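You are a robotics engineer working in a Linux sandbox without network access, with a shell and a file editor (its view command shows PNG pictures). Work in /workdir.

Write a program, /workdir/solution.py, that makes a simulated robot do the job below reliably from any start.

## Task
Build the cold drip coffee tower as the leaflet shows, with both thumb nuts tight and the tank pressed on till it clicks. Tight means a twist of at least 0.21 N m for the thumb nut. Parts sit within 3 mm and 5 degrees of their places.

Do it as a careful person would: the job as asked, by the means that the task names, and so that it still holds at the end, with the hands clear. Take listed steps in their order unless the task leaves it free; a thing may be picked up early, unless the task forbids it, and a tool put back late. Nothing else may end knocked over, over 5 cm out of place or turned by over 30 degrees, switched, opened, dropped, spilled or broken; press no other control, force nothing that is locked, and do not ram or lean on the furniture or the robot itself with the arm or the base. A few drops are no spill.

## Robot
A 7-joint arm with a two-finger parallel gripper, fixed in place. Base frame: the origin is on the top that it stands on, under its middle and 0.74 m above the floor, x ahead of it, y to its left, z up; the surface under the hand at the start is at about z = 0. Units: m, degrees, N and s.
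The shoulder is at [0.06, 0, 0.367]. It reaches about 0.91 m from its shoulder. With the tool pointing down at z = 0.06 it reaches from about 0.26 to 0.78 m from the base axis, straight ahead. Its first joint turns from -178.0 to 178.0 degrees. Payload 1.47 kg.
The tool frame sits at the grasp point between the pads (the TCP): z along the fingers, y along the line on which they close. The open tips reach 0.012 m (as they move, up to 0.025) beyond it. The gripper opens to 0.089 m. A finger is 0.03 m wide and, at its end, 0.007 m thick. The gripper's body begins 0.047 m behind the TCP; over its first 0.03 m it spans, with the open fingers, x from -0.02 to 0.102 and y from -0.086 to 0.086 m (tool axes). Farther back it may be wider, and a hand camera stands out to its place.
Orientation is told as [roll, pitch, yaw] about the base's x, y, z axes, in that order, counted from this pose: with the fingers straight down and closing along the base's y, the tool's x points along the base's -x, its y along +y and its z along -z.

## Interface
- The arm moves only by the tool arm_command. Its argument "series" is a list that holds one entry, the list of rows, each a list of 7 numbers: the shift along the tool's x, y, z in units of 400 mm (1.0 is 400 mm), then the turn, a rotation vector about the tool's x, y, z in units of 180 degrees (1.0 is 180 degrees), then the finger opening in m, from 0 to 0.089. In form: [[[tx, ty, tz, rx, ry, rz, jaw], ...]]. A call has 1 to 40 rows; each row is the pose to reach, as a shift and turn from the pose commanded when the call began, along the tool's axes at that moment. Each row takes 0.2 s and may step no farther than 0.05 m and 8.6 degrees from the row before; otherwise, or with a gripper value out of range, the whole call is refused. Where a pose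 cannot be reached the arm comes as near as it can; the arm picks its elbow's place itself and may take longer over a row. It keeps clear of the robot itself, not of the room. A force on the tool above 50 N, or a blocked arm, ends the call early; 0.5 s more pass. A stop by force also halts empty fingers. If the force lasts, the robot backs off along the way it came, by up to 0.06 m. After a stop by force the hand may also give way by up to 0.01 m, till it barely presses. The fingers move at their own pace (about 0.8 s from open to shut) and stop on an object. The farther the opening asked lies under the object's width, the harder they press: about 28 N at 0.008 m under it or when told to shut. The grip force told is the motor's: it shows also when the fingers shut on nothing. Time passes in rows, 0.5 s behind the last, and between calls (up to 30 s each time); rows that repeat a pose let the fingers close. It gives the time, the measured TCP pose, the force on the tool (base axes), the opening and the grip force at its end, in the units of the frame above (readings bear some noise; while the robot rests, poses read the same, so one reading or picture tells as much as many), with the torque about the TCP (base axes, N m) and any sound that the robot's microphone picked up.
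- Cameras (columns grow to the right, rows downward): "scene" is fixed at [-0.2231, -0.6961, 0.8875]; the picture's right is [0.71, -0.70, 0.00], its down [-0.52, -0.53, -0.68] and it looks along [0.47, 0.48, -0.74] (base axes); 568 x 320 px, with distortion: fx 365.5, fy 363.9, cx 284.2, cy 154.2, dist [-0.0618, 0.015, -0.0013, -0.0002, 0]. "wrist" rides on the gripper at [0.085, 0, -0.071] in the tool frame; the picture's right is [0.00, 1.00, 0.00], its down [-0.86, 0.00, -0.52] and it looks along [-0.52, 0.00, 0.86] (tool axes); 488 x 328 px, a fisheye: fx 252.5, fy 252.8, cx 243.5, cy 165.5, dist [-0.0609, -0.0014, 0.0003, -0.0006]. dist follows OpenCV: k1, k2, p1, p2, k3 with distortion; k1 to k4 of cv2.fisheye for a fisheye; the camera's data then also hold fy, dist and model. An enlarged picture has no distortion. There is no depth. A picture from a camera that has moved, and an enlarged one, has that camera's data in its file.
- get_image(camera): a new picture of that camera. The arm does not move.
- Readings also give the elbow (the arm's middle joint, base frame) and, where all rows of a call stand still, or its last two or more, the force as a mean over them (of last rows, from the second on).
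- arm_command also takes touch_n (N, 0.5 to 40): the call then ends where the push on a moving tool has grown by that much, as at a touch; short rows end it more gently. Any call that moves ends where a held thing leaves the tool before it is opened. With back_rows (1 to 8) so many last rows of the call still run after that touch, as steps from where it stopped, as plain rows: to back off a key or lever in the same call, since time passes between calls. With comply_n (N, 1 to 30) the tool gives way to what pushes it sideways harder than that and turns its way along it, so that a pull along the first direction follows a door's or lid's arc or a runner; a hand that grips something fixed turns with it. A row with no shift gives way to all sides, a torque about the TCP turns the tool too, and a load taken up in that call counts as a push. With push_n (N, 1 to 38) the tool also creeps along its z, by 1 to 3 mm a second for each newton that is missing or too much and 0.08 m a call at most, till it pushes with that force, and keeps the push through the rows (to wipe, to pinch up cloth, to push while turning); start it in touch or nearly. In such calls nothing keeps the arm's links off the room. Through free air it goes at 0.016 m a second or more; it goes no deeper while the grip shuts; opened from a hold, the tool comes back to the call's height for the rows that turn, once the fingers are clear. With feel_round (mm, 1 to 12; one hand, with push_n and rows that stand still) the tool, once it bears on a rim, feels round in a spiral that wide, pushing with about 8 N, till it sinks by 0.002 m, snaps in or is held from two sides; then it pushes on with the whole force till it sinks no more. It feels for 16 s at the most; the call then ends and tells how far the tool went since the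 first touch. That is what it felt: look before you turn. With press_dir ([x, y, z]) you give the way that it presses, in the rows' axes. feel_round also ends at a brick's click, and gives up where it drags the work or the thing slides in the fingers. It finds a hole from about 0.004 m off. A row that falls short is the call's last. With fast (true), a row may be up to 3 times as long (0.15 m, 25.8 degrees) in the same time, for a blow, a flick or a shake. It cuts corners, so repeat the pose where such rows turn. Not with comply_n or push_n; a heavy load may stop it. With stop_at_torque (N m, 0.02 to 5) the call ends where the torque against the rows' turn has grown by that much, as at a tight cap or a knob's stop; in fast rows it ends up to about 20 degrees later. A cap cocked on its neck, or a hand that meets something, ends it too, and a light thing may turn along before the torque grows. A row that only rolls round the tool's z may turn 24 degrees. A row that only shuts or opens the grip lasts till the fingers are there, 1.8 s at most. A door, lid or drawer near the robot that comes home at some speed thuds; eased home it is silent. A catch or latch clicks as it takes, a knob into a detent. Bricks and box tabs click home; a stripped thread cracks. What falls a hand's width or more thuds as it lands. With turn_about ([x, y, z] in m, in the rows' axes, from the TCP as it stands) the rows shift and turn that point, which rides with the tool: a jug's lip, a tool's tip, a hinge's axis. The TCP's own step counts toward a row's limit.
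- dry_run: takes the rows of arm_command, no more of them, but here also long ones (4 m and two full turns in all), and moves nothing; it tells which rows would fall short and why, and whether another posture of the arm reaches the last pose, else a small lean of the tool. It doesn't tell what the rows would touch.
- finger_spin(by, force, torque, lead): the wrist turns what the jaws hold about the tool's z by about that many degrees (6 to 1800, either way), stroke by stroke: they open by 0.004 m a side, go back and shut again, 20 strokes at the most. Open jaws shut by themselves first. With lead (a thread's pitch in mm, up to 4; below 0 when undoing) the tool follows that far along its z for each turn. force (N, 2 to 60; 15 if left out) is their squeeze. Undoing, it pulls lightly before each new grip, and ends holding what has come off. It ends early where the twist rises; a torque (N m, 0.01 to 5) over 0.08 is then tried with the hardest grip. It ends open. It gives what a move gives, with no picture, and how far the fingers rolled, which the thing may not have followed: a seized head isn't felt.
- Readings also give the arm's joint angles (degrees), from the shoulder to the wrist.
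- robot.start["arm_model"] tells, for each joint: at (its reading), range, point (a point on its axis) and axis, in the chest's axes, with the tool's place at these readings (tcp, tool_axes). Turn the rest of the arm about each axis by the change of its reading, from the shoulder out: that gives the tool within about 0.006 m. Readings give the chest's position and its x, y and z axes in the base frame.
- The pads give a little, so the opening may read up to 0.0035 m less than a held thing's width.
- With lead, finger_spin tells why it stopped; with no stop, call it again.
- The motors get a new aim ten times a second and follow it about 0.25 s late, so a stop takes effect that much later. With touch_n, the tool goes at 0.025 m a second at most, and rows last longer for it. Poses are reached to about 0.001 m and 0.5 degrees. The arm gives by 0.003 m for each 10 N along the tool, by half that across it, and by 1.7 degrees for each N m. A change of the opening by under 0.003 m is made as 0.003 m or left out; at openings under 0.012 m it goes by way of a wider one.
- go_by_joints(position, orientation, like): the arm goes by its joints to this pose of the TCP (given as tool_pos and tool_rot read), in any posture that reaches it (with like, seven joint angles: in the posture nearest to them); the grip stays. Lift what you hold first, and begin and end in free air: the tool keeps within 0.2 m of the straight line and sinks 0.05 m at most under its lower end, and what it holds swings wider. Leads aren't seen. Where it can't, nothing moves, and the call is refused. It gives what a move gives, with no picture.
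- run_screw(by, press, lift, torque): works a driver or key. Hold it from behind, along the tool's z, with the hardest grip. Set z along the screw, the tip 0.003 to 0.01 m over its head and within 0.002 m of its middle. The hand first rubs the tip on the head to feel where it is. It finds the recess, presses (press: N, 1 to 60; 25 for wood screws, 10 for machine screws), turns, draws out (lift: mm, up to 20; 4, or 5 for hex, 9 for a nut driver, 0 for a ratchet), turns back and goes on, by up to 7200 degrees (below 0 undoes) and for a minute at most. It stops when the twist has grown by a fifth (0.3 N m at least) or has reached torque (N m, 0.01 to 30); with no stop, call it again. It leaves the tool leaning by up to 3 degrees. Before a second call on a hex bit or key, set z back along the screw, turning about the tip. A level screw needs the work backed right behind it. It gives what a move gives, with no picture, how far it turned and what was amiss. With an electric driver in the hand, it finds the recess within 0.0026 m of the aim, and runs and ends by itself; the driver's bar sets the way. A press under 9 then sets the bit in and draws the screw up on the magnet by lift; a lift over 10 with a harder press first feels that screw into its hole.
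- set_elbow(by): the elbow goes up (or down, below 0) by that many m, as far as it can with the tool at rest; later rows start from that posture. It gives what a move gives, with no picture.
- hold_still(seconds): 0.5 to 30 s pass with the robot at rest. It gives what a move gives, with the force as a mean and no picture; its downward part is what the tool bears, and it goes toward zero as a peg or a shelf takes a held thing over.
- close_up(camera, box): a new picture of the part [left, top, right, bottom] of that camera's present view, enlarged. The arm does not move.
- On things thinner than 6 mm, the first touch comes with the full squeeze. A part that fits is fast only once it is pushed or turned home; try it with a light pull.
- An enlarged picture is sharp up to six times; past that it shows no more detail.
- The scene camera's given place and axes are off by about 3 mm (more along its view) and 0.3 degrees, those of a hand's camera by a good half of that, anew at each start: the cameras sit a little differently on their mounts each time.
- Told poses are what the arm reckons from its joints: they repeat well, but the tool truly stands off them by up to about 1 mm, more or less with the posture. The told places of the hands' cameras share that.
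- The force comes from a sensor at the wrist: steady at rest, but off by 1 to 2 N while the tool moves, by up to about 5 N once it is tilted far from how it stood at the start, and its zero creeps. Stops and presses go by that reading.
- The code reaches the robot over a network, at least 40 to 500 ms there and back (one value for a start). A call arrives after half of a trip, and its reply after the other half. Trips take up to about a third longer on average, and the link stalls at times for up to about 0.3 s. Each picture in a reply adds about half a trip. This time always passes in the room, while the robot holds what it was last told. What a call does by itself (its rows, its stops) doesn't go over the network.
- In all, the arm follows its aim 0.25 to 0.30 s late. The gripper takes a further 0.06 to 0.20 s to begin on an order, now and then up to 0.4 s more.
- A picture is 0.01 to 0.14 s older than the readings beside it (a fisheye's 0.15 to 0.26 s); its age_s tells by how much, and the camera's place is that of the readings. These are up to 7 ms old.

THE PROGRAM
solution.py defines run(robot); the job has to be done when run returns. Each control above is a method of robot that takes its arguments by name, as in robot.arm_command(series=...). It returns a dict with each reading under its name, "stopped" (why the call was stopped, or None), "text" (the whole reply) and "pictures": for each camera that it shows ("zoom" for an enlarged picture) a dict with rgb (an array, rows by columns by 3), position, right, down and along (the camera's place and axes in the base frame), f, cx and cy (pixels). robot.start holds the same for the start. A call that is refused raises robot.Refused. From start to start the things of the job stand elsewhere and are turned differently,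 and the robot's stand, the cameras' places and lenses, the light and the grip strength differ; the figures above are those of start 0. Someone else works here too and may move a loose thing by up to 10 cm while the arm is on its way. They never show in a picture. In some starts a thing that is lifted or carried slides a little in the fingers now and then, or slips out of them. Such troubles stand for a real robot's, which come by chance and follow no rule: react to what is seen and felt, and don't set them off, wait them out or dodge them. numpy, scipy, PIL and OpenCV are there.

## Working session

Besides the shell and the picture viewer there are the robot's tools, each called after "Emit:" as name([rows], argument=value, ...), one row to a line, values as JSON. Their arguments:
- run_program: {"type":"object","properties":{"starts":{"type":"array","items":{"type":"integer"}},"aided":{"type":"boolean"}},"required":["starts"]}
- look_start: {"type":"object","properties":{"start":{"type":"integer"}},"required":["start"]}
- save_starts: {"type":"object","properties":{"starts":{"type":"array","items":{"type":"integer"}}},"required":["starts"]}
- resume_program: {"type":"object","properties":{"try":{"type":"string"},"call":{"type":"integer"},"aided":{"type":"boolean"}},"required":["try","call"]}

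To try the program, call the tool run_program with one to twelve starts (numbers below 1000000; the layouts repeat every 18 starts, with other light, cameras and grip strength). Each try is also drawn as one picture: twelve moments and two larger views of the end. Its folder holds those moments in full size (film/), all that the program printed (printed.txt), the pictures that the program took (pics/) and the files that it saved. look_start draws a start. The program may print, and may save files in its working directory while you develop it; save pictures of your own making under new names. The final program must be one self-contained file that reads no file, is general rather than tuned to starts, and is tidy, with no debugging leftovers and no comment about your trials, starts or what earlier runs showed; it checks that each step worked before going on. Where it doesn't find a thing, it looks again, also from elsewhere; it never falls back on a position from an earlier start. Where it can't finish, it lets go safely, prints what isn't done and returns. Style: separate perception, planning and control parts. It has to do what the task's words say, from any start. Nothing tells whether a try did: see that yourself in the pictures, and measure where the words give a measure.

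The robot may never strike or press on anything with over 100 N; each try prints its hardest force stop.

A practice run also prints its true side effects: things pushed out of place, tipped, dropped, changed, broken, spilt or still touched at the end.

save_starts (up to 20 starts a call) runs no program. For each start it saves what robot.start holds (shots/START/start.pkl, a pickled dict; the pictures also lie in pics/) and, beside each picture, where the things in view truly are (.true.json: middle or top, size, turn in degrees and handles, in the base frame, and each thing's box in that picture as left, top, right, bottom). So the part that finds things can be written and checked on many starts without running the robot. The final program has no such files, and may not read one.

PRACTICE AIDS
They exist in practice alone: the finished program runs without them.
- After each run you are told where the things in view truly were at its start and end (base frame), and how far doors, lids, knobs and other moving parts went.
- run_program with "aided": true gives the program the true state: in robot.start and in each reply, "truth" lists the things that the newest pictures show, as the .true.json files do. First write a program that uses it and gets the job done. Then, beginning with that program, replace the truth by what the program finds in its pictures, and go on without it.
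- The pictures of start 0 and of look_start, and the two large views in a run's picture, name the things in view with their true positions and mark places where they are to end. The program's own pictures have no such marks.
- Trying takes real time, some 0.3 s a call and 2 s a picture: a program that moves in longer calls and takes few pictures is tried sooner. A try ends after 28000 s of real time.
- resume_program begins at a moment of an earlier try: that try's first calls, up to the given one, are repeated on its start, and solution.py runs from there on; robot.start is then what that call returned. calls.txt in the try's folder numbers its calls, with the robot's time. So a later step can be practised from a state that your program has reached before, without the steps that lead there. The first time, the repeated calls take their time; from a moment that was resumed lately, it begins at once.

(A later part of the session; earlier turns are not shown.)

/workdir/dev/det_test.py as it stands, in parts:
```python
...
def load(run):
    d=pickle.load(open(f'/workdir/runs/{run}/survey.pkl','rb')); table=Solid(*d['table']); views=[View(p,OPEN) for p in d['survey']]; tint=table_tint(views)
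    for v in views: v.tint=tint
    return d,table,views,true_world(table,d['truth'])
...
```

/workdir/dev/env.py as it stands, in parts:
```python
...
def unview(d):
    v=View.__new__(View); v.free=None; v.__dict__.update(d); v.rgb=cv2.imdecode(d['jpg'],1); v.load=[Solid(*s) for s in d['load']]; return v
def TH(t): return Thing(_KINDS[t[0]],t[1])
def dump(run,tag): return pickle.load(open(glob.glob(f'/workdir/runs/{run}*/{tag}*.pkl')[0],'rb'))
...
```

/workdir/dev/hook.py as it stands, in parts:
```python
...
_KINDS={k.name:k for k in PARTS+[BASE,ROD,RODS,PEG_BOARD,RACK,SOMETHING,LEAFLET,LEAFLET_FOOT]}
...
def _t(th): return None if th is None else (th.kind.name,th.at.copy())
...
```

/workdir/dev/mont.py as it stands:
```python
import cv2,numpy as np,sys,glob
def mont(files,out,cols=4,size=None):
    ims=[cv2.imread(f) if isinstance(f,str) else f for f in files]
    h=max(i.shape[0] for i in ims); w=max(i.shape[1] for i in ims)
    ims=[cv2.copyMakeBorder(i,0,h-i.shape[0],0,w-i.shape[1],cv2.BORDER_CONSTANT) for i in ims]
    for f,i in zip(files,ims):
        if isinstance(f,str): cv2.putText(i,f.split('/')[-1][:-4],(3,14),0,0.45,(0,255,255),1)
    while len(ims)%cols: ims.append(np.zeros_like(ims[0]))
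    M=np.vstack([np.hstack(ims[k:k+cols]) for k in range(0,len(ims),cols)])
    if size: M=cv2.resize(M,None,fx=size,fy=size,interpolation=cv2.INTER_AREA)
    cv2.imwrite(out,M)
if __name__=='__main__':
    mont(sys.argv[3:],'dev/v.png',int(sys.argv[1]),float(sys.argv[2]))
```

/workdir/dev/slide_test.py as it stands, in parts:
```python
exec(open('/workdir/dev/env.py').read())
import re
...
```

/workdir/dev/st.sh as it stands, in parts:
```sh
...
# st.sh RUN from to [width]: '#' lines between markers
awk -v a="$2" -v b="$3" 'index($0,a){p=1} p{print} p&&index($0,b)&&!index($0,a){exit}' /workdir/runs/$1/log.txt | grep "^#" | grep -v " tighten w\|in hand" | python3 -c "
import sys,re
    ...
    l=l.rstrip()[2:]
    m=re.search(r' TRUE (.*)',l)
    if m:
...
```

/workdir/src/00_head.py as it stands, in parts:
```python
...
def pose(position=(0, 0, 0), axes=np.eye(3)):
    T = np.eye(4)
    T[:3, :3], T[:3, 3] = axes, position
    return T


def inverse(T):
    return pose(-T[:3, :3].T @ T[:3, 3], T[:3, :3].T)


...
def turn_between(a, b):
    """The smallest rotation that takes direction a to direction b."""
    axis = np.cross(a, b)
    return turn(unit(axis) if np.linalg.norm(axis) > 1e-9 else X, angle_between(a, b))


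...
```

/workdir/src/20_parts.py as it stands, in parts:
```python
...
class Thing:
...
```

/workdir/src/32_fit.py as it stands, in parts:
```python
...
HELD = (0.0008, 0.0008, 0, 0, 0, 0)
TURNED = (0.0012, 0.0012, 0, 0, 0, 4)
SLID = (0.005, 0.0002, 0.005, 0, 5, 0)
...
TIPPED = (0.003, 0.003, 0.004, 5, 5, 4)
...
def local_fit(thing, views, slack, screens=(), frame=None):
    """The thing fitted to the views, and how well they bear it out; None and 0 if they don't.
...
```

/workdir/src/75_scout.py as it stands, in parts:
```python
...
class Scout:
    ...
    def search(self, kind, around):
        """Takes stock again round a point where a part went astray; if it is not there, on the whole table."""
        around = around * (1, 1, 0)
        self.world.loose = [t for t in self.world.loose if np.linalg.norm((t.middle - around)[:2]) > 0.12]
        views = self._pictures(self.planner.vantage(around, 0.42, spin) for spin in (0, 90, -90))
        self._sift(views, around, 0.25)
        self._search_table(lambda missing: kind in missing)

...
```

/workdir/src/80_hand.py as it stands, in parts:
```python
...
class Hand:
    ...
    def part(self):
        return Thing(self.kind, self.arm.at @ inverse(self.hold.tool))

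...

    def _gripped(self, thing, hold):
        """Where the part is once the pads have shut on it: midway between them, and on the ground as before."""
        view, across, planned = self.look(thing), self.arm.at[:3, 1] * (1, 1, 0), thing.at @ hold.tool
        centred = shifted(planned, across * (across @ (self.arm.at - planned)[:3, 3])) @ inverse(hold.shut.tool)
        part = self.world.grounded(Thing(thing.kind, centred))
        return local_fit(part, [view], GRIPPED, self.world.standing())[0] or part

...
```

```bash
cd /workdir && export OMP_NUM_THREADS=1 OPENBLAS_NUM_THREADS=1 && cat > dev/slide2.py <<'EOF'
# collects, per take: gripped view and check views with truth; caches raw fits for policy tests
exec(open('/workdir/dev/env.py').read())
import re
def fits(part,view,tool):
    if part.kind.round:
        return local_fit(part,[view],HELD,frame=pose(part.middle,turn_between(Z,part.middle-view.eye))),local_fit(part,[view],SLID,frame=tool)
    return local_fit(part,[view],TURNED),local_fit(part,[view],TIPPED)
rows=[]
for run in sys.argv[2:]:
    cur=None; last=None
    for l in open(run+'/log.txt'):
        m=re.match(r'# (d\d+) (_gripped|check) ',l)
        if not m: continue
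        d=pickle.load(open(glob.glob(f'{run}/{m[1]}_*.pkl')[0],'rb'))
        if not d['views']: continue
        v=unview(d['views'][0]); k=_KINDS[d['thing'][0]]
        if m[2]=='_gripped':
            g=TH(d['fit']); (h,wh),(s,ws)=fits(g,v,d['tool'])
            cur=dict(true=inverse(d['tool'])@g.at,seems=inverse(d['tool'])@(s or g).at,g=(wh,ws)); continue
        if d['slack'] in(SLID,TIPPED) or cur is None: continue
        T=re.search(r' TRUE (.*)',l); w=k.name.replace('-',' ').split()
        T=[t for t in eval(T[1]) if all(x in t[0] for x in w)] if T else []
        if not T: continue
        tool=d['tool']; a=Thing(k,tool@cur['true']); b=Thing(k,tool@cur['seems'])
        (ha,wa),(sa,wsa)=fits(a,v,tool); (hb,wb),(sb,wsb)=fits(b,v,tool)
        rows.append(dict(run=run[-3:],tag=m[1],kind=k.name,T=np.array(T[0][1]),Tt=T[0][2],g=cur['g'],a=_t(a),b=_t(b),ha=_t(ha),sa=_t(sa),hb=_t(hb),sb=_t(sb),w=(wa,wsa,wb,wsb)))
pickle.dump(rows,open(sys.argv[1],'wb'))
EOF
(python3 dev/slide2.py /tmp/s_a.pkl runs/021_start{92,94,95,96,98,99} & python3 dev/slide2.py /tmp/s_b.pkl runs/021_start{100,101,102,104,106,107}; wait); cat > /tmp/t2.py <<'EOF'
exec(open('/workdir/dev/env.py').read())
rows=pickle.load(open('/tmp/s_a.pkl','rb'))+pickle.load(open('/tmp/s_b.pkl','rb'))
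def err(t,r): return None if t is None else np.round((t.middle-r['T'])*1e3,1).tolist()
G=lambda r,k:r[k] and TH(r[k])
print(len(rows))
for r in sorted(rows,key=lambda r:r['kind']):
    wa,wsa,wb,wsb=r['w']; a=G(r,'a')
    if max(wsa,wsb)-wa>0.05 or np.abs(a.middle-r['T']).max()>0.0022:
        s=G(r,'sb') if wsb>wsa else G(r,'sa'); diff=s and Thing(a.kind,s.at@inverse(G(r,'b').at)@a.at)
        print(r['run'],r['tag'],r['kind'][:7],'g%+.2f'%(r['g'][1]-r['g'][0]),'gainA %.2f gainAB %.2f'%(max(wsa,wsb)-wa,max(wsa,wsb)-max(wa,wb)),'prior',err(a,r),'slid',err(s,r),'diff',err(diff,r))
EOF
python3 /tmp/t2.py | sed 's/, /,/g'
```

```text
373
104 d041 carafe g+0.01 gainA 0.22 gainAB 0.11 prior [0.1,-0.5,2.1] slid [0.1,-0.5,-0.6] diff [0.1,-0.7,-0.3]
104 d044 carafe g+0.01 gainA 0.37 gainAB 0.36 prior [-0.2,-1.2,9.1] slid [-0.0,-0.8,-0.8] diff [-0.1,-1.0,-0.5]
104 d046 carafe g+0.01 gainA 0.32 gainAB 0.32 prior [0.8,-0.4,9.3] slid [0.6,-0.6,-0.5] diff [0.8,-0.5,-0.1]
106 d048 carafe g+0.11 gainA 0.09 gainAB 0.00 prior [-0.0,0.8,-0.3] slid [1.1,0.4,0.4] diff [-0.3,0.8,-0.3]
t94 d131 collar g-0.00 gainA 0.10 gainAB 0.01 prior [0.3,-0.4,0.1] slid [0.3,1.2,-1.3] diff [0.3,0.8,-0.8]
t94 d137 collar g+0.01 gainA 0.09 gainAB 0.00 prior [0.6,-0.1,0.1] slid [-0.9,-0.1,-1.2] diff [-0.3,-0.1,-0.9]
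t94 d141 collar g+0.01 gainA 0.15 gainAB 0.01 prior [-0.1,-0.9,0.1] slid [-0.6,0.9,-1.6] diff [-0.4,0.3,-1.3]
t96 d116 collar g-0.01 gainA 0.21 gainAB -0.00 prior [0.6,-0.1,0.3] slid [-1.0,1.0,-1.7] diff [-0.8,0.9,-1.5]
t96 d120 collar g-0.01 gainA 0.18 gainAB 0.01 prior [-0.2,-0.7,0.4] slid [-0.7,1.4,-1.7] diff [-0.7,1.1,-1.4]
t96 d126 collar g+0.00 gainA 0.21 gainAB 0.09 prior [0.5,0.5,0.3] slid [-1.8,-0.1,-2.2] diff [-1.1,0.1,-1.2]
t96 d130 collar g+0.00 gainA 0.22 gainAB 0.10 prior [0.2,-0.4,0.1] slid [-0.4,1.8,-2.2] diff [-0.2,1.2,-1.2]
t98 d109 collar g+0.02 gainA 0.21 gainAB 0.00 prior [0.3,1.2,0.1] slid [-1.4,-0.5,-2.1] diff [0.0,1.0,-0.3]
t98 d113 collar g+0.02 gainA 0.14 gainAB 0.00 prior [0.5,-0.7,-0.6] slid [-1.1,-0.0,-2.0] diff [0.9,-0.8,-0.2]
t98 d119 collar g+0.03 gainA 0.17 gainAB 0.01 prior [0.0,1.3,-0.8] slid [-1.8,-0.3,-3.0] diff [-0.9,0.4,-2.2]
t98 d123 collar g+0.03 gainA 0.08 gainAB 0.00 prior [0.9,-0.3,-0.2] slid [-0.7,-0.4,-1.4] diff [0.4,-0.4,-0.6]
t99 d109 collar g+0.02 gainA 0.20 gainAB 0.00 prior [1.3,0.2,0.0] slid [-0.1,-0.6,-1.5] diff [0.5,-0.2,-0.9]
t99 d113 collar g+0.02 gainA 0.16 gainAB 0.00 prior [-0.1,-1.2,0.2] slid [-0.8,0.1,-1.1] diff [-0.4,-0.6,-0.5]
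t99 d119 collar g+0.01 gainA 0.09 gainAB 0.00 prior [0.3,-0.7,0.2] slid [-1.1,-1.4,-0.7] diff [-2.3,-2.2,-1.9]
t99 d123 collar g+0.01 gainA 0.09 gainAB 0.01 prior [0.4,-1.0,0.1] slid [-1.0,-0.5,-0.7] diff [-2.4,-0.2,-1.9]
100 d109 collar g+0.01 gainA 0.08 gainAB 0.00 prior [0.0,-0.4,-0.6] slid [-0.9,-1.3,-1.6] diff [-0.5,-0.9,-1.3]
100 d113 collar g+0.01 gainA 0.09 gainAB 0.00 prior [-0.4,0.4,-0.0] slid [-1.1,-0.8,-1.1] diff [-0.8,-0.3,-0.7]
100 d119 collar g+0.00 gainA 0.14 gainAB 0.00 prior [-0.1,-0.5,0.2] slid [-1.6,-0.5,-1.6] diff [-1.0,-0.5,-0.8]
100 d123 collar g+0.00 gainA 0.17 gainAB 0.01 prior [-0.7,0.5,-0.0] slid [-0.8,-0.9,-1.7] diff [-0.8,-0.3,-0.9]
101 d173 collar g-0.13 gainA 0.42 gainAB 0.42 prior [0.9,0.4,-3.3] slid [-0.5,-1.1,-2.0] diff [-1.2,-1.6,-1.7]
101 d175 collar g-0.13 gainA 0.46 gainAB 0.46 prior [0.3,-0.7,-3.5] slid [-0.8,-1.8,-1.8] diff [-1.5,-2.4,-1.5]
101 d184 collar g-0.00 gainA 0.41 gainAB 0.41 prior [1.4,-0.7,-3.2] slid [1.7,0.7,-1.0] diff [1.6,-0.1,-0.6]
102 d124 collar g+0.02 gainA 0.13 gainAB -0.00 prior [0.3,1.2,0.1] slid [-1.2,-1.4,-2.4] diff [-0.7,-0.6,-1.9]
102 d128 collar g+0.02 gainA 0.18 gainAB 0.01 prior [0.2,-0.6,-0.4] slid [-1.2,1.7,-2.6] diff [-0.7,0.9,-2.0]
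102 d134 collar g+0.01 gainA 0.17 gainAB 0.17 prior [-1.4,0.9,-0.4] slid [1.3,-1.3,-2.8] diff [-0.2,-0.2,-1.4]
102 d138 collar g+0.01 gainA 0.08 gainAB 0.02 prior [0.9,-0.1,0.2] slid [-0.4,0.8,-0.7] diff [1.1,-0.3,0.7]
104 d149 collar g+0.00 gainA 0.21 gainAB -0.01 prior [-0.6,-0.3,-0.3] slid [0.8,1.1,-1.5] diff [-0.2,0.2,-0.8]
104 d153 collar g+0.00 gainA 0.21 gainAB 0.01 prior [1.5,-0.2,0.1] slid [-0.5,0.1,-1.0] diff [0.8,-0.2,-0.3]
107 d116 collar g+0.00 gainA 0.14 gainAB 0.01 prior [0.4,0.8,0.1] slid [-0.8,0.2,-1.0] diff [-0.3,0.5,-0.4]
107 d120 collar g+0.00 gainA 0.07 gainAB -0.00 prior [0.3,0.3,0.2] slid [-0.6,1.2,-0.8] diff [-0.2,0.8,-0.2]
t94 d201 drip va g+0.05 gainA 0.06 gainAB 0.00 prior [-0.3,-0.2,0.5] slid [-1.3,1.5,-0.8] diff [-0.3,-0.1,0.4]
t94 d204 drip va g+0.05 gainA 0.06 gainAB 0.03 prior [0.6,-0.3,0.1] slid [-0.1,0.9,-0.9] diff [0.9,-0.6,0.3]
t95 d188 drip va g+0.04 gainA 0.07 gainAB 0.02 prior [0.1,-0.6,-0.3] slid [-0.4,0.2,-1.1] diff [0.4,-1.0,0.4]
t95 d191 drip va g+0.04 gainA 0.19 gainAB 0.03 prior [0.3,-0.4,3.0] slid [-0.4,0.2,-0.9] diff [0.7,-0.8,0.7]
t96 d189 drip va g+0.10 gainA 0.19 gainAB 0.00 prior [0.2,-0.7,0.3] slid [-0.4,1.5,-1.6] diff [0.1,-0.5,0.1]
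t96 d192 drip va g+0.10 gainA 0.08 gainAB 0.01 prior [0.3,-1.0,-0.1] slid [-0.5,0.4,-1.2] diff [0.5,-1.4,0.6]
t98 d189 drip va g+0.09 gainA 0.21 gainAB 0.00 prior [1.0,-0.5,-0.2] slid [-1.0,0.7,-2.2] diff [0.5,-0.2,-0.6]
t98 d192 drip va g+0.09 gainA 0.09 gainAB 0.01 prior [0.1,0.3,0.1] slid [-1.1,-0.6,-1.2] diff [0.3,0.4,0.3]
t99 d183 drip va g+0.08 gainA 0.14 gainAB 0.01 prior [1.1,-0.9,-0.2] slid [-0.5,-0.5,-1.5] diff [0.9,-0.9,-0.2]
t99 d186 drip va g+0.08 gainA 0.10 gainAB -0.00 prior [0.2,-1.3,0.4] slid [-0.8,-0.2,-0.6] diff [0.1,-1.3,0.6]
100 d190 drip va g+0.02 gainA 0.06 gainAB 0.00 prior [0.0,-0.7,0.1] slid [-1.1,-1.0,-0.8] diff [-0.1,-0.8,0.1]
100 d193 drip va g+0.02 gainA 0.07 gainAB 0.00 prior [-0.1,0.0,-0.1] slid [-0.8,-0.9,-1.3] diff [-0.3,-0.1,-0.4]
102 d197 drip va g+0.09 gainA 0.23 gainAB 0.01 prior [0.4,-1.1,-0.4] slid [-0.4,1.5,-2.7] diff [0.2,-0.4,-1.1]
102 d200 drip va g+0.09 gainA 0.12 gainAB -0.00 prior [0.6,-0.6,0.1] slid [-1.0,0.3,-1.1] diff [0.7,-0.7,0.6]
104 d224 drip va g+0.07 gainA 0.07 gainAB 0.00 prior [0.4,-0.3,0.1] slid [-0.3,0.7,-0.8] diff [0.3,-0.2,0.1]
104 d227 drip va g+0.07 gainA 0.08 gainAB 0.00 prior [-0.0,-0.5,-0.2] slid [-0.4,0.7,-1.5] diff [-0.0,-0.3,-0.6]
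107 d194 drip va g+0.02 gainA 0.06 gainAB 0.00 prior [0.6,-0.2,-0.3] slid [0.6,0.8,-1.1] diff [0.7,-0.3,-0.2]
t92 d060 grounds g+0.01 gainA 0.12 gainAB 0.04 prior [0.1,0.5,0.5] slid [-0.5,0.9,-0.1] diff [-0.1,0.4,0.4]
t92 d063 grounds g+0.01 gainA 0.09 gainAB -0.00 prior [0.2,-0.3,-0.3] slid [-0.5,-0.0,-1.0] diff [0.1,-0.1,-0.4]
t94 d078 grounds g+0.06 gainA 0.13 gainAB 0.02 prior [-0.1,-0.8,0.5] slid [-0.2,-0.1,-0.2] diff [-0.1,-0.9,0.6]
t94 d081 grounds g+0.06 gainA 0.10 gainAB 0.01 prior [-0.2,-0.7,-0.1] slid [-0.6,-0.2,-0.6] diff [-0.0,-0.9,0.2]
t95 d060 grounds g+0.07 gainA 0.09 gainAB 0.00 prior [-0.0,-0.2,-0.3] slid [0.2,0.7,-0.8] diff [0.0,-0.4,0.0]
t95 d063 grounds g+0.07 gainA 0.13 gainAB 0.03 prior [0.4,-0.3,0.2] slid [0.1,0.4,-0.5] diff [0.5,-0.6,0.3]
t96 d067 grounds g+0.01 gainA 0.13 gainAB 0.01 prior [-0.2,-0.2,0.4] slid [-0.4,0.5,-0.8] diff [-0.2,-0.2,0.3]
t98 d060 grounds g+0.04 gainA 0.06 gainAB 0.00 prior [0.4,0.2,-0.1] slid [-0.0,0.3,-0.8] diff [0.4,0.1,-0.1]
t98 d063 grounds g+0.04 gainA 0.05 gainAB -0.00 prior [-0.3,-0.4,-0.5] slid [-0.8,-0.7,-1.5] diff [-0.4,-0.4,-0.8]
t99 d060 grounds g+0.04 gainA 0.15 gainAB 0.01 prior [-0.0,0.0,-0.1] slid [-0.0,0.7,-1.3] diff [-0.1,0.0,-0.2]
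t99 d063 grounds g+0.04 gainA 0.05 gainAB 0.01 prior [-0.2,-1.2,0.2] slid [-0.8,-1.1,-0.7] diff [-0.2,-1.3,0.4]
100 d063 grounds g+0.00 gainA 0.07 gainAB -0.00 prior [-0.3,-0.5,0.4] slid [-0.4,-0.8,-0.2] diff [-0.3,-0.5,0.4]
101 d079 grounds g+0.02 gainA 0.08 gainAB 0.05 prior [-0.1,0.5,-0.2] slid [-0.1,1.1,-1.7] diff [-0.0,0.2,-0.5]
101 d082 grounds g+0.02 gainA 0.12 gainAB 0.06 prior [-0.1,0.6,1.3] slid [-0.2,0.7,0.8] diff [0.5,0.1,2.1]
102 d068 grounds g+0.04 gainA 0.07 gainAB 0.00 prior [0.1,0.6,0.3] slid [-0.0,0.7,-0.1] diff [-0.1,0.3,1.1]
102 d071 grounds g+0.04 gainA 0.05 gainAB 0.01 prior [0.2,0.1,-0.3] slid [-0.1,0.2,-1.1] diff [0.2,-0.1,0.1]
104 d083 grounds g+0.05 gainA 0.05 gainAB 0.00 prior [-0.1,-0.5,0.5] slid [0.4,-0.0,-0.3] diff [-0.1,-0.6,0.6]
106 d074 grounds g+0.02 gainA 0.08 gainAB 0.00 prior [-0.6,-0.0,-0.5] slid [-1.0,-0.1,-0.7] diff [-0.6,0.0,-0.4]
107 d063 grounds g+0.01 gainA 0.10 gainAB 0.09 prior [0.5,0.4,-0.2] slid [0.9,1.2,-0.7] diff [0.6,0.3,0.6]
t95 d218 lid g+0.06 gainA 0.09 gainAB 0.02 prior [-1.1,0.6,-0.1] slid [-0.4,0.1,2.6] diff [-0.9,0.4,1.4]
100 d226 lid g+0.04 gainA 0.05 gainAB 0.03 prior [-0.2,1.7,0.4] slid [-0.2,0.4,2.2] diff [-0.2,1.4,1.1]
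104 d251 lid g+0.18 gainA 0.30 gainAB 0.01 prior [0.5,-0.8,-0.5] slid [0.7,0.4,0.9] diff [0.4,-0.9,-0.4]
104 d254 lid g+0.18 gainA 0.22 gainAB 0.00 prior [1.0,-0.7,-0.0] slid [0.1,-0.0,1.6] diff [1.1,-0.9,0.3]
107 d221 lid g+0.04 gainA 0.08 gainAB 0.00 prior [0.1,1.3,-0.4] slid [-0.0,0.7,1.0] diff [0.1,1.3,-0.3]
107 d234 lid g+0.06 gainA 0.06 gainAB 0.00 prior [-0.1,0.7,0.7] slid [-0.1,0.7,1.1] diff [-0.1,0.8,0.6]
107 d237 lid g+0.06 gainA 0.07 gainAB 0.00 prior [-0.2,0.1,1.4] slid [-0.2,0.0,1.9] diff [-0.3,0.1,1.4]
t92 d021 long sl g+0.10 gainA 0.11 gainAB 0.01 prior [-1.2,1.3,-0.5] slid [-0.5,0.5,-0.6] diff [0.7,-1.4,3.0]
t92 d025 long sl g+0.10 gainA 0.14 gainAB 0.06 prior [-1.6,1.0,-0.1] slid [-0.4,0.3,-0.2] diff [1.5,-1.1,3.3]
t94 d021 long sl g+0.11 gainA 0.06 gainAB 0.00 prior [-1.4,0.2,0.1] slid [-0.7,-0.1,-0.2] diff [-1.5,0.3,0.1]
t94 d025 long sl g+0.11 gainA 0.06 gainAB -0.00 prior [-0.5,1.0,-0.3] slid [-0.4,0.2,-0.6] diff [-0.5,1.1,-0.3]
t94 d031 long sl g+0.08 gainA 0.13 gainAB 0.04 prior [-2.0,-1.1,0.1] slid [0.0,-0.8,-0.6] diff [-1.7,-1.2,0.1]
t94 d035 long sl g+0.08 gainA 0.06 gainAB 0.06 prior [-1.8,0.1,-0.3] slid [-2.7,0.3,-5.2] diff [-4.5,0.7,-4.4]
t95 d021 long sl g+0.08 gainA 0.09 gainAB 0.02 prior [-1.7,0.6,-0.1] slid [0.0,0.3,-0.4] diff [-2.1,0.3,0.3]
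t95 d025 long sl g+0.08 gainA 0.10 gainAB 0.00 prior [-2.2,1.3,-0.1] slid [-0.5,0.5,-0.7] diff [-2.4,1.6,0.1]
t95 d031 long sl g+0.09 gainA 0.11 gainAB 0.04 prior [-1.4,-0.7,-0.1] slid [-0.0,0.0,-0.8] diff [-1.4,-0.8,-0.2]
t95 d035 long sl g+0.09 gainA 0.12 gainAB 0.00 prior [-2.2,0.2,0.6] slid [-0.7,0.2,0.0] diff [-2.2,0.2,0.6]
t96 d021 long sl g+0.22 gainA 0.16 gainAB 0.02 prior [0.6,0.3,-0.5] slid [-4.8,0.0,-5.6] diff [-1.2,0.3,-1.9]
t96 d025 long sl g+0.22 gainA 0.29 gainAB -0.01 prior [0.6,-0.3,-0.4] slid [-2.6,2.5,-4.7] diff [0.2,0.2,-1.1]
t96 d031 long sl g+0.05 gainA 0.26 gainAB 0.20 prior [-2.2,-0.5,5.0] slid [-7.5,-2.1,-4.4] diff [-6.1,-1.8,-0.8]
t96 d033 long sl g+0.05 gainA 0.34 gainAB 0.25 prior [-0.9,-3.1,5.2] slid [-1.5,-5.1,-0.2] diff [-1.1,-4.1,3.6]
t96 d038 long sl g-0.00 gainA 0.11 gainAB 0.10 prior [1.8,-2.4,0.0] slid [0.6,-1.3,-0.3] diff [0.5,-1.1,-0.4]
t96 d042 long sl g-0.00 gainA 0.07 gainAB 0.07 prior [-2.0,3.0,0.3] slid [-1.0,1.6,-0.1] diff [-1.0,1.4,-0.1]
t98 d021 long sl g+0.04 gainA 0.10 gainAB 0.01 prior [-3.7,-0.4,-0.8] slid [-4.9,-0.7,-4.4] diff [-4.0,-0.4,-0.9]
t98 d025 long sl g+0.04 gainA 0.10 gainAB 0.02 prior [-4.0,-1.0,-0.8] slid [-3.9,-0.9,-3.0] diff [-3.0,-0.6,0.5]
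t98 d031 long sl g+0.04 gainA 0.10 gainAB 0.01 prior [-3.3,-2.7,-0.7] slid [-4.7,-4.0,-4.9] diff [-4.0,-3.3,-1.5]
t98 d035 long sl g+0.04 gainA 0.07 gainAB 0.02 prior [-4.1,-0.6,-0.6] slid [-4.3,-0.7,-3.4] diff [-3.3,-0.3,0.1]
t99 d021 long sl g+0.08 gainA 0.15 gainAB 0.00 prior [-1.8,1.8,0.1] slid [-0.5,0.4,-0.6] diff [-1.9,1.8,0.1]
t99 d025 long sl g+0.08 gainA 0.15 gainAB 0.00 prior [-1.8,1.4,0.2] slid [-0.7,0.0,-0.4] diff [-2.0,1.5,0.3]
100 d021 long sl g+0.09 gainA 0.10 gainAB 0.02 prior [-1.2,1.0,-0.1] slid [-0.2,0.4,-0.5] diff [0.8,-0.2,2.1]
100 d025 long sl g+0.09 gainA 0.06 gainAB 0.01 prior [-1.2,-2.2,0.5] slid [-2.0,-3.4,-2.7] diff [-1.3,-2.3,-0.1]
100 d031 long sl g-0.00 gainA 0.06 gainAB 0.05 prior [-1.7,1.8,-2.3] slid [-0.3,0.3,-0.1] diff [-0.4,0.4,-0.5]
100 d035 long sl g-0.00 gainA 0.12 gainAB 0.10 prior [-0.2,-3.1,-2.1] slid [-0.2,-1.3,0.6] diff [-0.2,-1.4,0.2]
101 d021 long sl g+0.11 gainA 0.07 gainAB 0.01 prior [-0.1,0.6,-0.0] slid [0.3,-0.2,-0.5] diff [-0.3,0.7,0.1]
101 d025 long sl g+0.11 gainA 0.07 gainAB 0.07 prior [-0.7,1.8,-0.0] slid [0.6,-0.3,0.3] diff [0.0,0.6,0.9]
101 d029 long sl g+0.11 gainA 0.08 gainAB 0.08 prior [-1.2,2.1,-0.1] slid [0.0,0.1,0.2] diff [-0.6,1.0,0.7]
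101 d031 long sl g+0.11 gainA 0.17 gainAB 0.16 prior [0.8,2.0,-0.5] slid [0.3,0.5,0.2] diff [0.6,1.5,0.8]
101 d036 long sl g+0.13 gainA 0.10 gainAB -0.00 prior [-0.3,0.4,-0.0] slid [0.5,-0.4,-0.6] diff [-0.3,0.5,-0.0]
101 d040 long sl g+0.13 gainA 0.13 gainAB -0.00 prior [0.7,0.8,-0.0] slid [0.8,-0.3,-0.5] diff [0.8,0.9,-0.0]
101 d044 long sl g+0.13 gainA 0.12 gainAB -0.00 prior [0.4,0.8,0.5] slid [0.5,-0.2,0.0] diff [0.4,0.9,0.5]
102 d029 long sl g+0.07 gainA 0.09 gainAB 0.06 prior [-3.4,0.7,-0.6] slid [-6.3,0.5,0.2] diff [-3.9,0.6,3.4]
102 d033 long sl g+0.07 gainA 0.03 gainAB 0.01 prior [-2.9,1.8,-0.2] slid [-4.2,2.4,-5.3] diff [-2.1,1.2,-2.0]
102 d039 long sl g+0.07 gainA 0.09 gainAB -0.00 prior [-3.3,-1.7,-0.3] slid [-6.0,-3.3,-5.2] diff [-4.2,-2.3,-1.6]
102 d043 long sl g+0.07 gainA 0.08 gainAB 0.04 prior [-2.3,2.9,-0.4] slid [-1.6,1.6,-0.5] diff [-0.4,0.2,3.2]
104 d021 long sl g+0.15 gainA 0.17 gainAB 0.00 prior [0.5,-0.6,0.5] slid [0.5,0.4,-0.3] diff [0.5,-0.4,0.3]
104 d025 long sl g+0.15 gainA 0.17 gainAB 0.00 prior [0.4,-0.4,-0.1] slid [-0.3,0.4,-0.9] diff [0.2,-0.3,-0.2]
104 d031 long sl g+0.12 gainA 0.15 gainAB 0.00 prior [0.0,-0.7,-0.5] slid [-0.2,0.0,-1.1] diff [0.0,-0.7,-0.6]
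104 d035 long sl g+0.12 gainA 0.05 gainAB 0.05 prior [-1.2,0.0,-0.7] slid [-0.4,-0.0,-0.7] diff [0.4,-0.2,-0.1]
106 d028 long sl g+0.06 gainA 0.12 gainAB 0.00 prior [2.4,-0.5,-0.2] slid [0.6,-0.5,-0.9] diff [2.5,-0.5,-0.2]
106 d032 long sl g+0.06 gainA 0.12 gainAB 0.00 prior [-1.6,-0.9,-0.2] slid [-0.5,0.4,-0.9] diff [-1.7,-1.0,-0.2]
106 d038 long sl g+0.07 gainA 0.13 gainAB -0.00 prior [2.1,-1.4,-0.3] slid [0.3,-0.4,-1.1] diff [2.3,-1.4,-0.3]
106 d042 long sl g+0.07 gainA 0.10 gainAB -0.01 prior [0.1,-2.3,0.1] slid [-0.1,-0.2,-0.7] diff [0.2,-2.4,0.1]
107 d035 long sl g+0.00 gainA 0.07 gainAB 0.01 prior [0.9,0.1,-0.5] slid [0.7,0.4,-1.0] diff [0.9,0.2,-0.5]
t92 d084 short s g+0.02 gainA 0.10 gainAB 0.08 prior [0.0,1.0,-0.4] slid [0.1,0.3,-1.5] diff [0.4,-0.6,-0.2]
t96 d091 short s g-0.00 gainA 0.22 gainAB 0.06 prior [0.1,1.4,0.3] slid [0.4,1.3,-2.1] diff [0.4,0.4,-0.8]
t98 d090 short s g+0.02 gainA 0.12 gainAB 0.00 prior [-0.5,0.1,0.4] slid [-1.3,-1.2,-1.5] diff [-0.8,-0.3,-0.0]
102 d109 short s g+0.05 gainA 0.08 gainAB 0.01 prior [-0.8,0.5,0.4] slid [-2.1,0.6,-1.2] diff [-0.8,0.6,0.7]
t95 d100 small-h g-0.01 gainA 0.24 gainAB 0.24 prior [-0.0,0.3,0.5] slid [-0.0,0.3,-1.0] diff [0.0,0.3,-1.0]
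t95 d103 small-h g-0.01 gainA 0.12 gainAB 0.12 prior [-0.3,0.4,0.4] slid [-0.3,0.8,-1.6] diff [-0.3,0.8,-1.6]
t96 d107 small-h g+0.12 gainA 0.16 gainAB 0.04 prior [-0.4,0.3,-0.4] slid [-0.5,0.2,-1.5] diff [-0.4,0.4,-0.6]
t96 d110 small-h g+0.12 gainA 0.13 gainAB 0.01 prior [0.6,0.1,0.1] slid [0.3,0.2,-1.3] diff [0.3,-0.0,-0.4]
t98 d100 small-h g+0.09 gainA 0.10 gainAB 0.01 prior [-0.3,-0.0,0.1] slid [0.1,-0.4,-1.5] diff [0.0,-0.2,-0.5]
t98 d103 small-h g+0.09 gainA 0.14 gainAB -0.00 prior [0.0,0.2,-0.1] slid [0.1,-0.1,-1.5] diff [0.1,0.1,-0.5]
t99 d103 small-h g+0.04 gainA 0.07 gainAB 0.00 prior [0.4,-0.2,-0.5] slid [-0.2,0.3,-1.2] diff [0.1,0.1,-0.7]
100 d103 small-h g+0.02 gainA 0.07 gainAB 0.02 prior [-0.2,0.1,-0.1] slid [-0.2,-0.4,-1.2] diff [-0.2,-0.2,-0.8]
102 d115 small-h g+0.11 gainA 0.10 gainAB 0.02 prior [-0.1,-0.2,-0.6] slid [-0.2,-0.5,-2.0] diff [-0.3,-0.2,-1.1]
102 d118 small-h g+0.11 gainA 0.10 gainAB -0.01 prior [0.1,0.2,-0.3] slid [-0.2,0.6,-1.9] diff [-0.2,0.2,-0.9]
104 d126 small-h g+0.05 gainA 0.08 gainAB -0.01 prior [0.3,-0.0,0.8] slid [0.6,0.4,-0.3] diff [0.4,0.2,0.5]
t92 d070 stem fi g+0.04 gainA 0.07 gainAB 0.00 prior [0.2,-0.4,0.1] slid [0.8,0.7,-1.3] diff [-1.4,-3.5,4.0]
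t94 d088 stem fi g+0.07 gainA 0.07 gainAB -0.00 prior [0.2,0.0,0.0] slid [-2.9,3.0,-4.8] diff [0.6,-0.5,0.9]
t95 d070 stem fi g+0.03 gainA 0.07 gainAB 0.01 prior [0.2,-0.4,0.4] slid [0.2,1.9,-2.1] diff [0.2,0.3,-0.1]
t98 d073 stem fi g+0.05 gainA 0.07 gainAB 0.03 prior [0.4,0.0,0.2] slid [-3.1,0.6,-3.7] diff [1.7,-0.0,2.0]
102 d078 stem fi g+0.09 gainA 0.10 gainAB -0.00 prior [0.4,-0.3,-0.8] slid [-2.3,4.1,-6.6] diff [0.2,0.0,-1.2]
102 d080 stem fi g+0.09 gainA 0.10 gainAB -0.00 prior [0.4,0.0,-0.5] slid [-1.3,5.0,-6.2] diff [0.2,0.4,-0.9]
102 d085 stem fi g+0.05 gainA 0.05 gainAB 0.01 prior [-0.1,-0.5,0.2] slid [-0.7,1.6,-2.3] diff [0.6,-2.4,2.2]
102 d088 stem fi g+0.05 gainA 0.06 gainAB 0.00 prior [-0.5,0.0,-0.3] slid [-2.4,3.5,-4.4] diff [-0.3,-0.1,0.1]
t96 d136 thumb n g-0.01 gainA 0.06 gainAB -0.00 prior [0.1,-0.7,-0.2] slid [-1.5,0.3,-2.1] diff [-0.4,-0.3,-0.7]
t96 d162 thumb n g+0.01 gainA 0.15 gainAB 0.00 prior [0.4,0.6,0.4] slid [-1.0,-1.0,-1.8] diff [-0.4,-0.1,-0.7]
102 d144 thumb n g+0.01 gainA 0.05 gainAB 0.00 prior [-0.2,0.4,-0.3] slid [-0.9,-1.0,-1.9] diff [-0.7,-0.5,-1.4]
t92 d051 wide-ho g+0.11 gainA 0.14 gainAB -0.01 prior [0.4,-0.6,-0.4] slid [0.8,-0.4,-1.7] diff [0.4,-0.5,-0.7]
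t92 d054 wide-ho g+0.11 gainA 0.21 gainAB -0.00 prior [-0.0,-0.2,0.1] slid [0.5,-0.1,-1.3] diff [0.1,-0.1,-0.3]
t94 d057 wide-ho g+0.09 gainA 0.07 gainAB 0.07 prior [-0.6,0.3,-1.7] slid [-0.4,-1.0,-1.1] diff [-0.4,-0.1,0.3]
t94 d059 wide-ho g+0.09 gainA 0.05 gainAB 0.05 prior [-1.1,-0.3,-1.6] slid [0.3,-0.0,-1.3] diff [-0.6,0.1,0.2]
t94 d064 wide-ho g+0.04 gainA 0.06 gainAB -0.00 prior [-0.3,0.1,-0.2] slid [-0.8,0.3,-1.2] diff [-0.4,0.0,-0.3]
t95 d051 wide-ho g+0.19 gainA 0.16 gainAB 0.06 prior [1.2,0.0,0.9] slid [0.1,0.4,-1.0] diff [0.9,-0.0,0.6]
t95 d054 wide-ho g+0.19 gainA 0.23 gainAB 0.06 prior [-0.5,0.8,1.6] slid [-0.4,-0.2,-0.8] diff [-0.5,0.5,0.9]
t98 d051 wide-ho g+0.07 gainA 1.26 gainAB 0.02 prior [-1.4,0.3,-4.5] slid [-0.5,0.9,-2.0] diff [-1.7,-0.2,-5.4]
t98 d054 wide-ho g+0.07 gainA 1.23 gainAB 0.08 prior [0.4,0.2,-4.7] slid [-0.1,0.3,-1.3] diff [0.8,1.2,-4.8]
t99 d054 wide-ho g+0.01 gainA 0.07 gainAB 0.05 prior [0.2,-1.0,-0.9] slid [0.1,-0.3,-1.9] diff [0.2,-0.6,-1.3]
100 d051 wide-ho g+0.07 gainA 0.07 gainAB -0.01 prior [0.2,-0.0,-0.2] slid [0.6,-0.0,-1.7] diff [0.2,-0.2,-0.6]
100 d054 wide-ho g+0.07 gainA 0.08 gainAB -0.00 prior [-0.0,-0.1,-0.3] slid [0.1,0.2,-1.5] diff [-0.1,-0.1,-0.4]
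102 d059 wide-ho g+0.14 gainA 0.06 gainAB 0.01 prior [-0.0,-0.1,0.5] slid [-1.1,0.3,-1.0] diff [-0.7,-0.1,0.1]
102 d062 wide-ho g+0.14 gainA 0.13 gainAB 0.02 prior [0.3,0.7,-0.3] slid [0.5,-0.1,-2.4] diff [0.5,0.3,-1.2]
104 d064 wide-ho g+0.01 gainA 0.07 gainAB 0.03 prior [0.1,0.3,0.5] slid [-0.7,-0.0,-0.7] diff [-0.5,0.1,-0.3]
104 d067 wide-ho g+0.01 gainA 1.28 gainAB 1.28 prior [0.1,0.1,-3.7] slid [0.2,0.2,-0.9] diff [0.5,0.3,-0.5]
104 d069 wide-ho g+0.01 gainA 0.08 gainAB 0.08 prior [-0.7,0.6,-1.7] slid [-0.4,-0.0,-1.3] diff [-0.5,0.2,-0.8]
```

```bash
cd /workdir; wc -l src/*; ls runs | tail -20
```

```text
   205 src/00_head.py
   138 src/10_robot.py
   330 src/20_parts.py
   137 src/30_view.py
   204 src/32_fit.py
   181 src/35_detect.py
    51 src/40_camera.py
   313 src/50_plan.py
   100 src/70_arm.py
   150 src/75_scout.py
   182 src/80_hand.py
   161 src/85_fitter.py
   108 src/90_build.py
  2260 total
017_start79
017_start83
017_start85
017_start87
017_start88
017_start89
019_start72
020_start72
021_start100
021_start101
021_start102
021_start104
021_start106
021_start107
021_start92
021_start94
021_start95
021_start96
021_start98
021_start99
```

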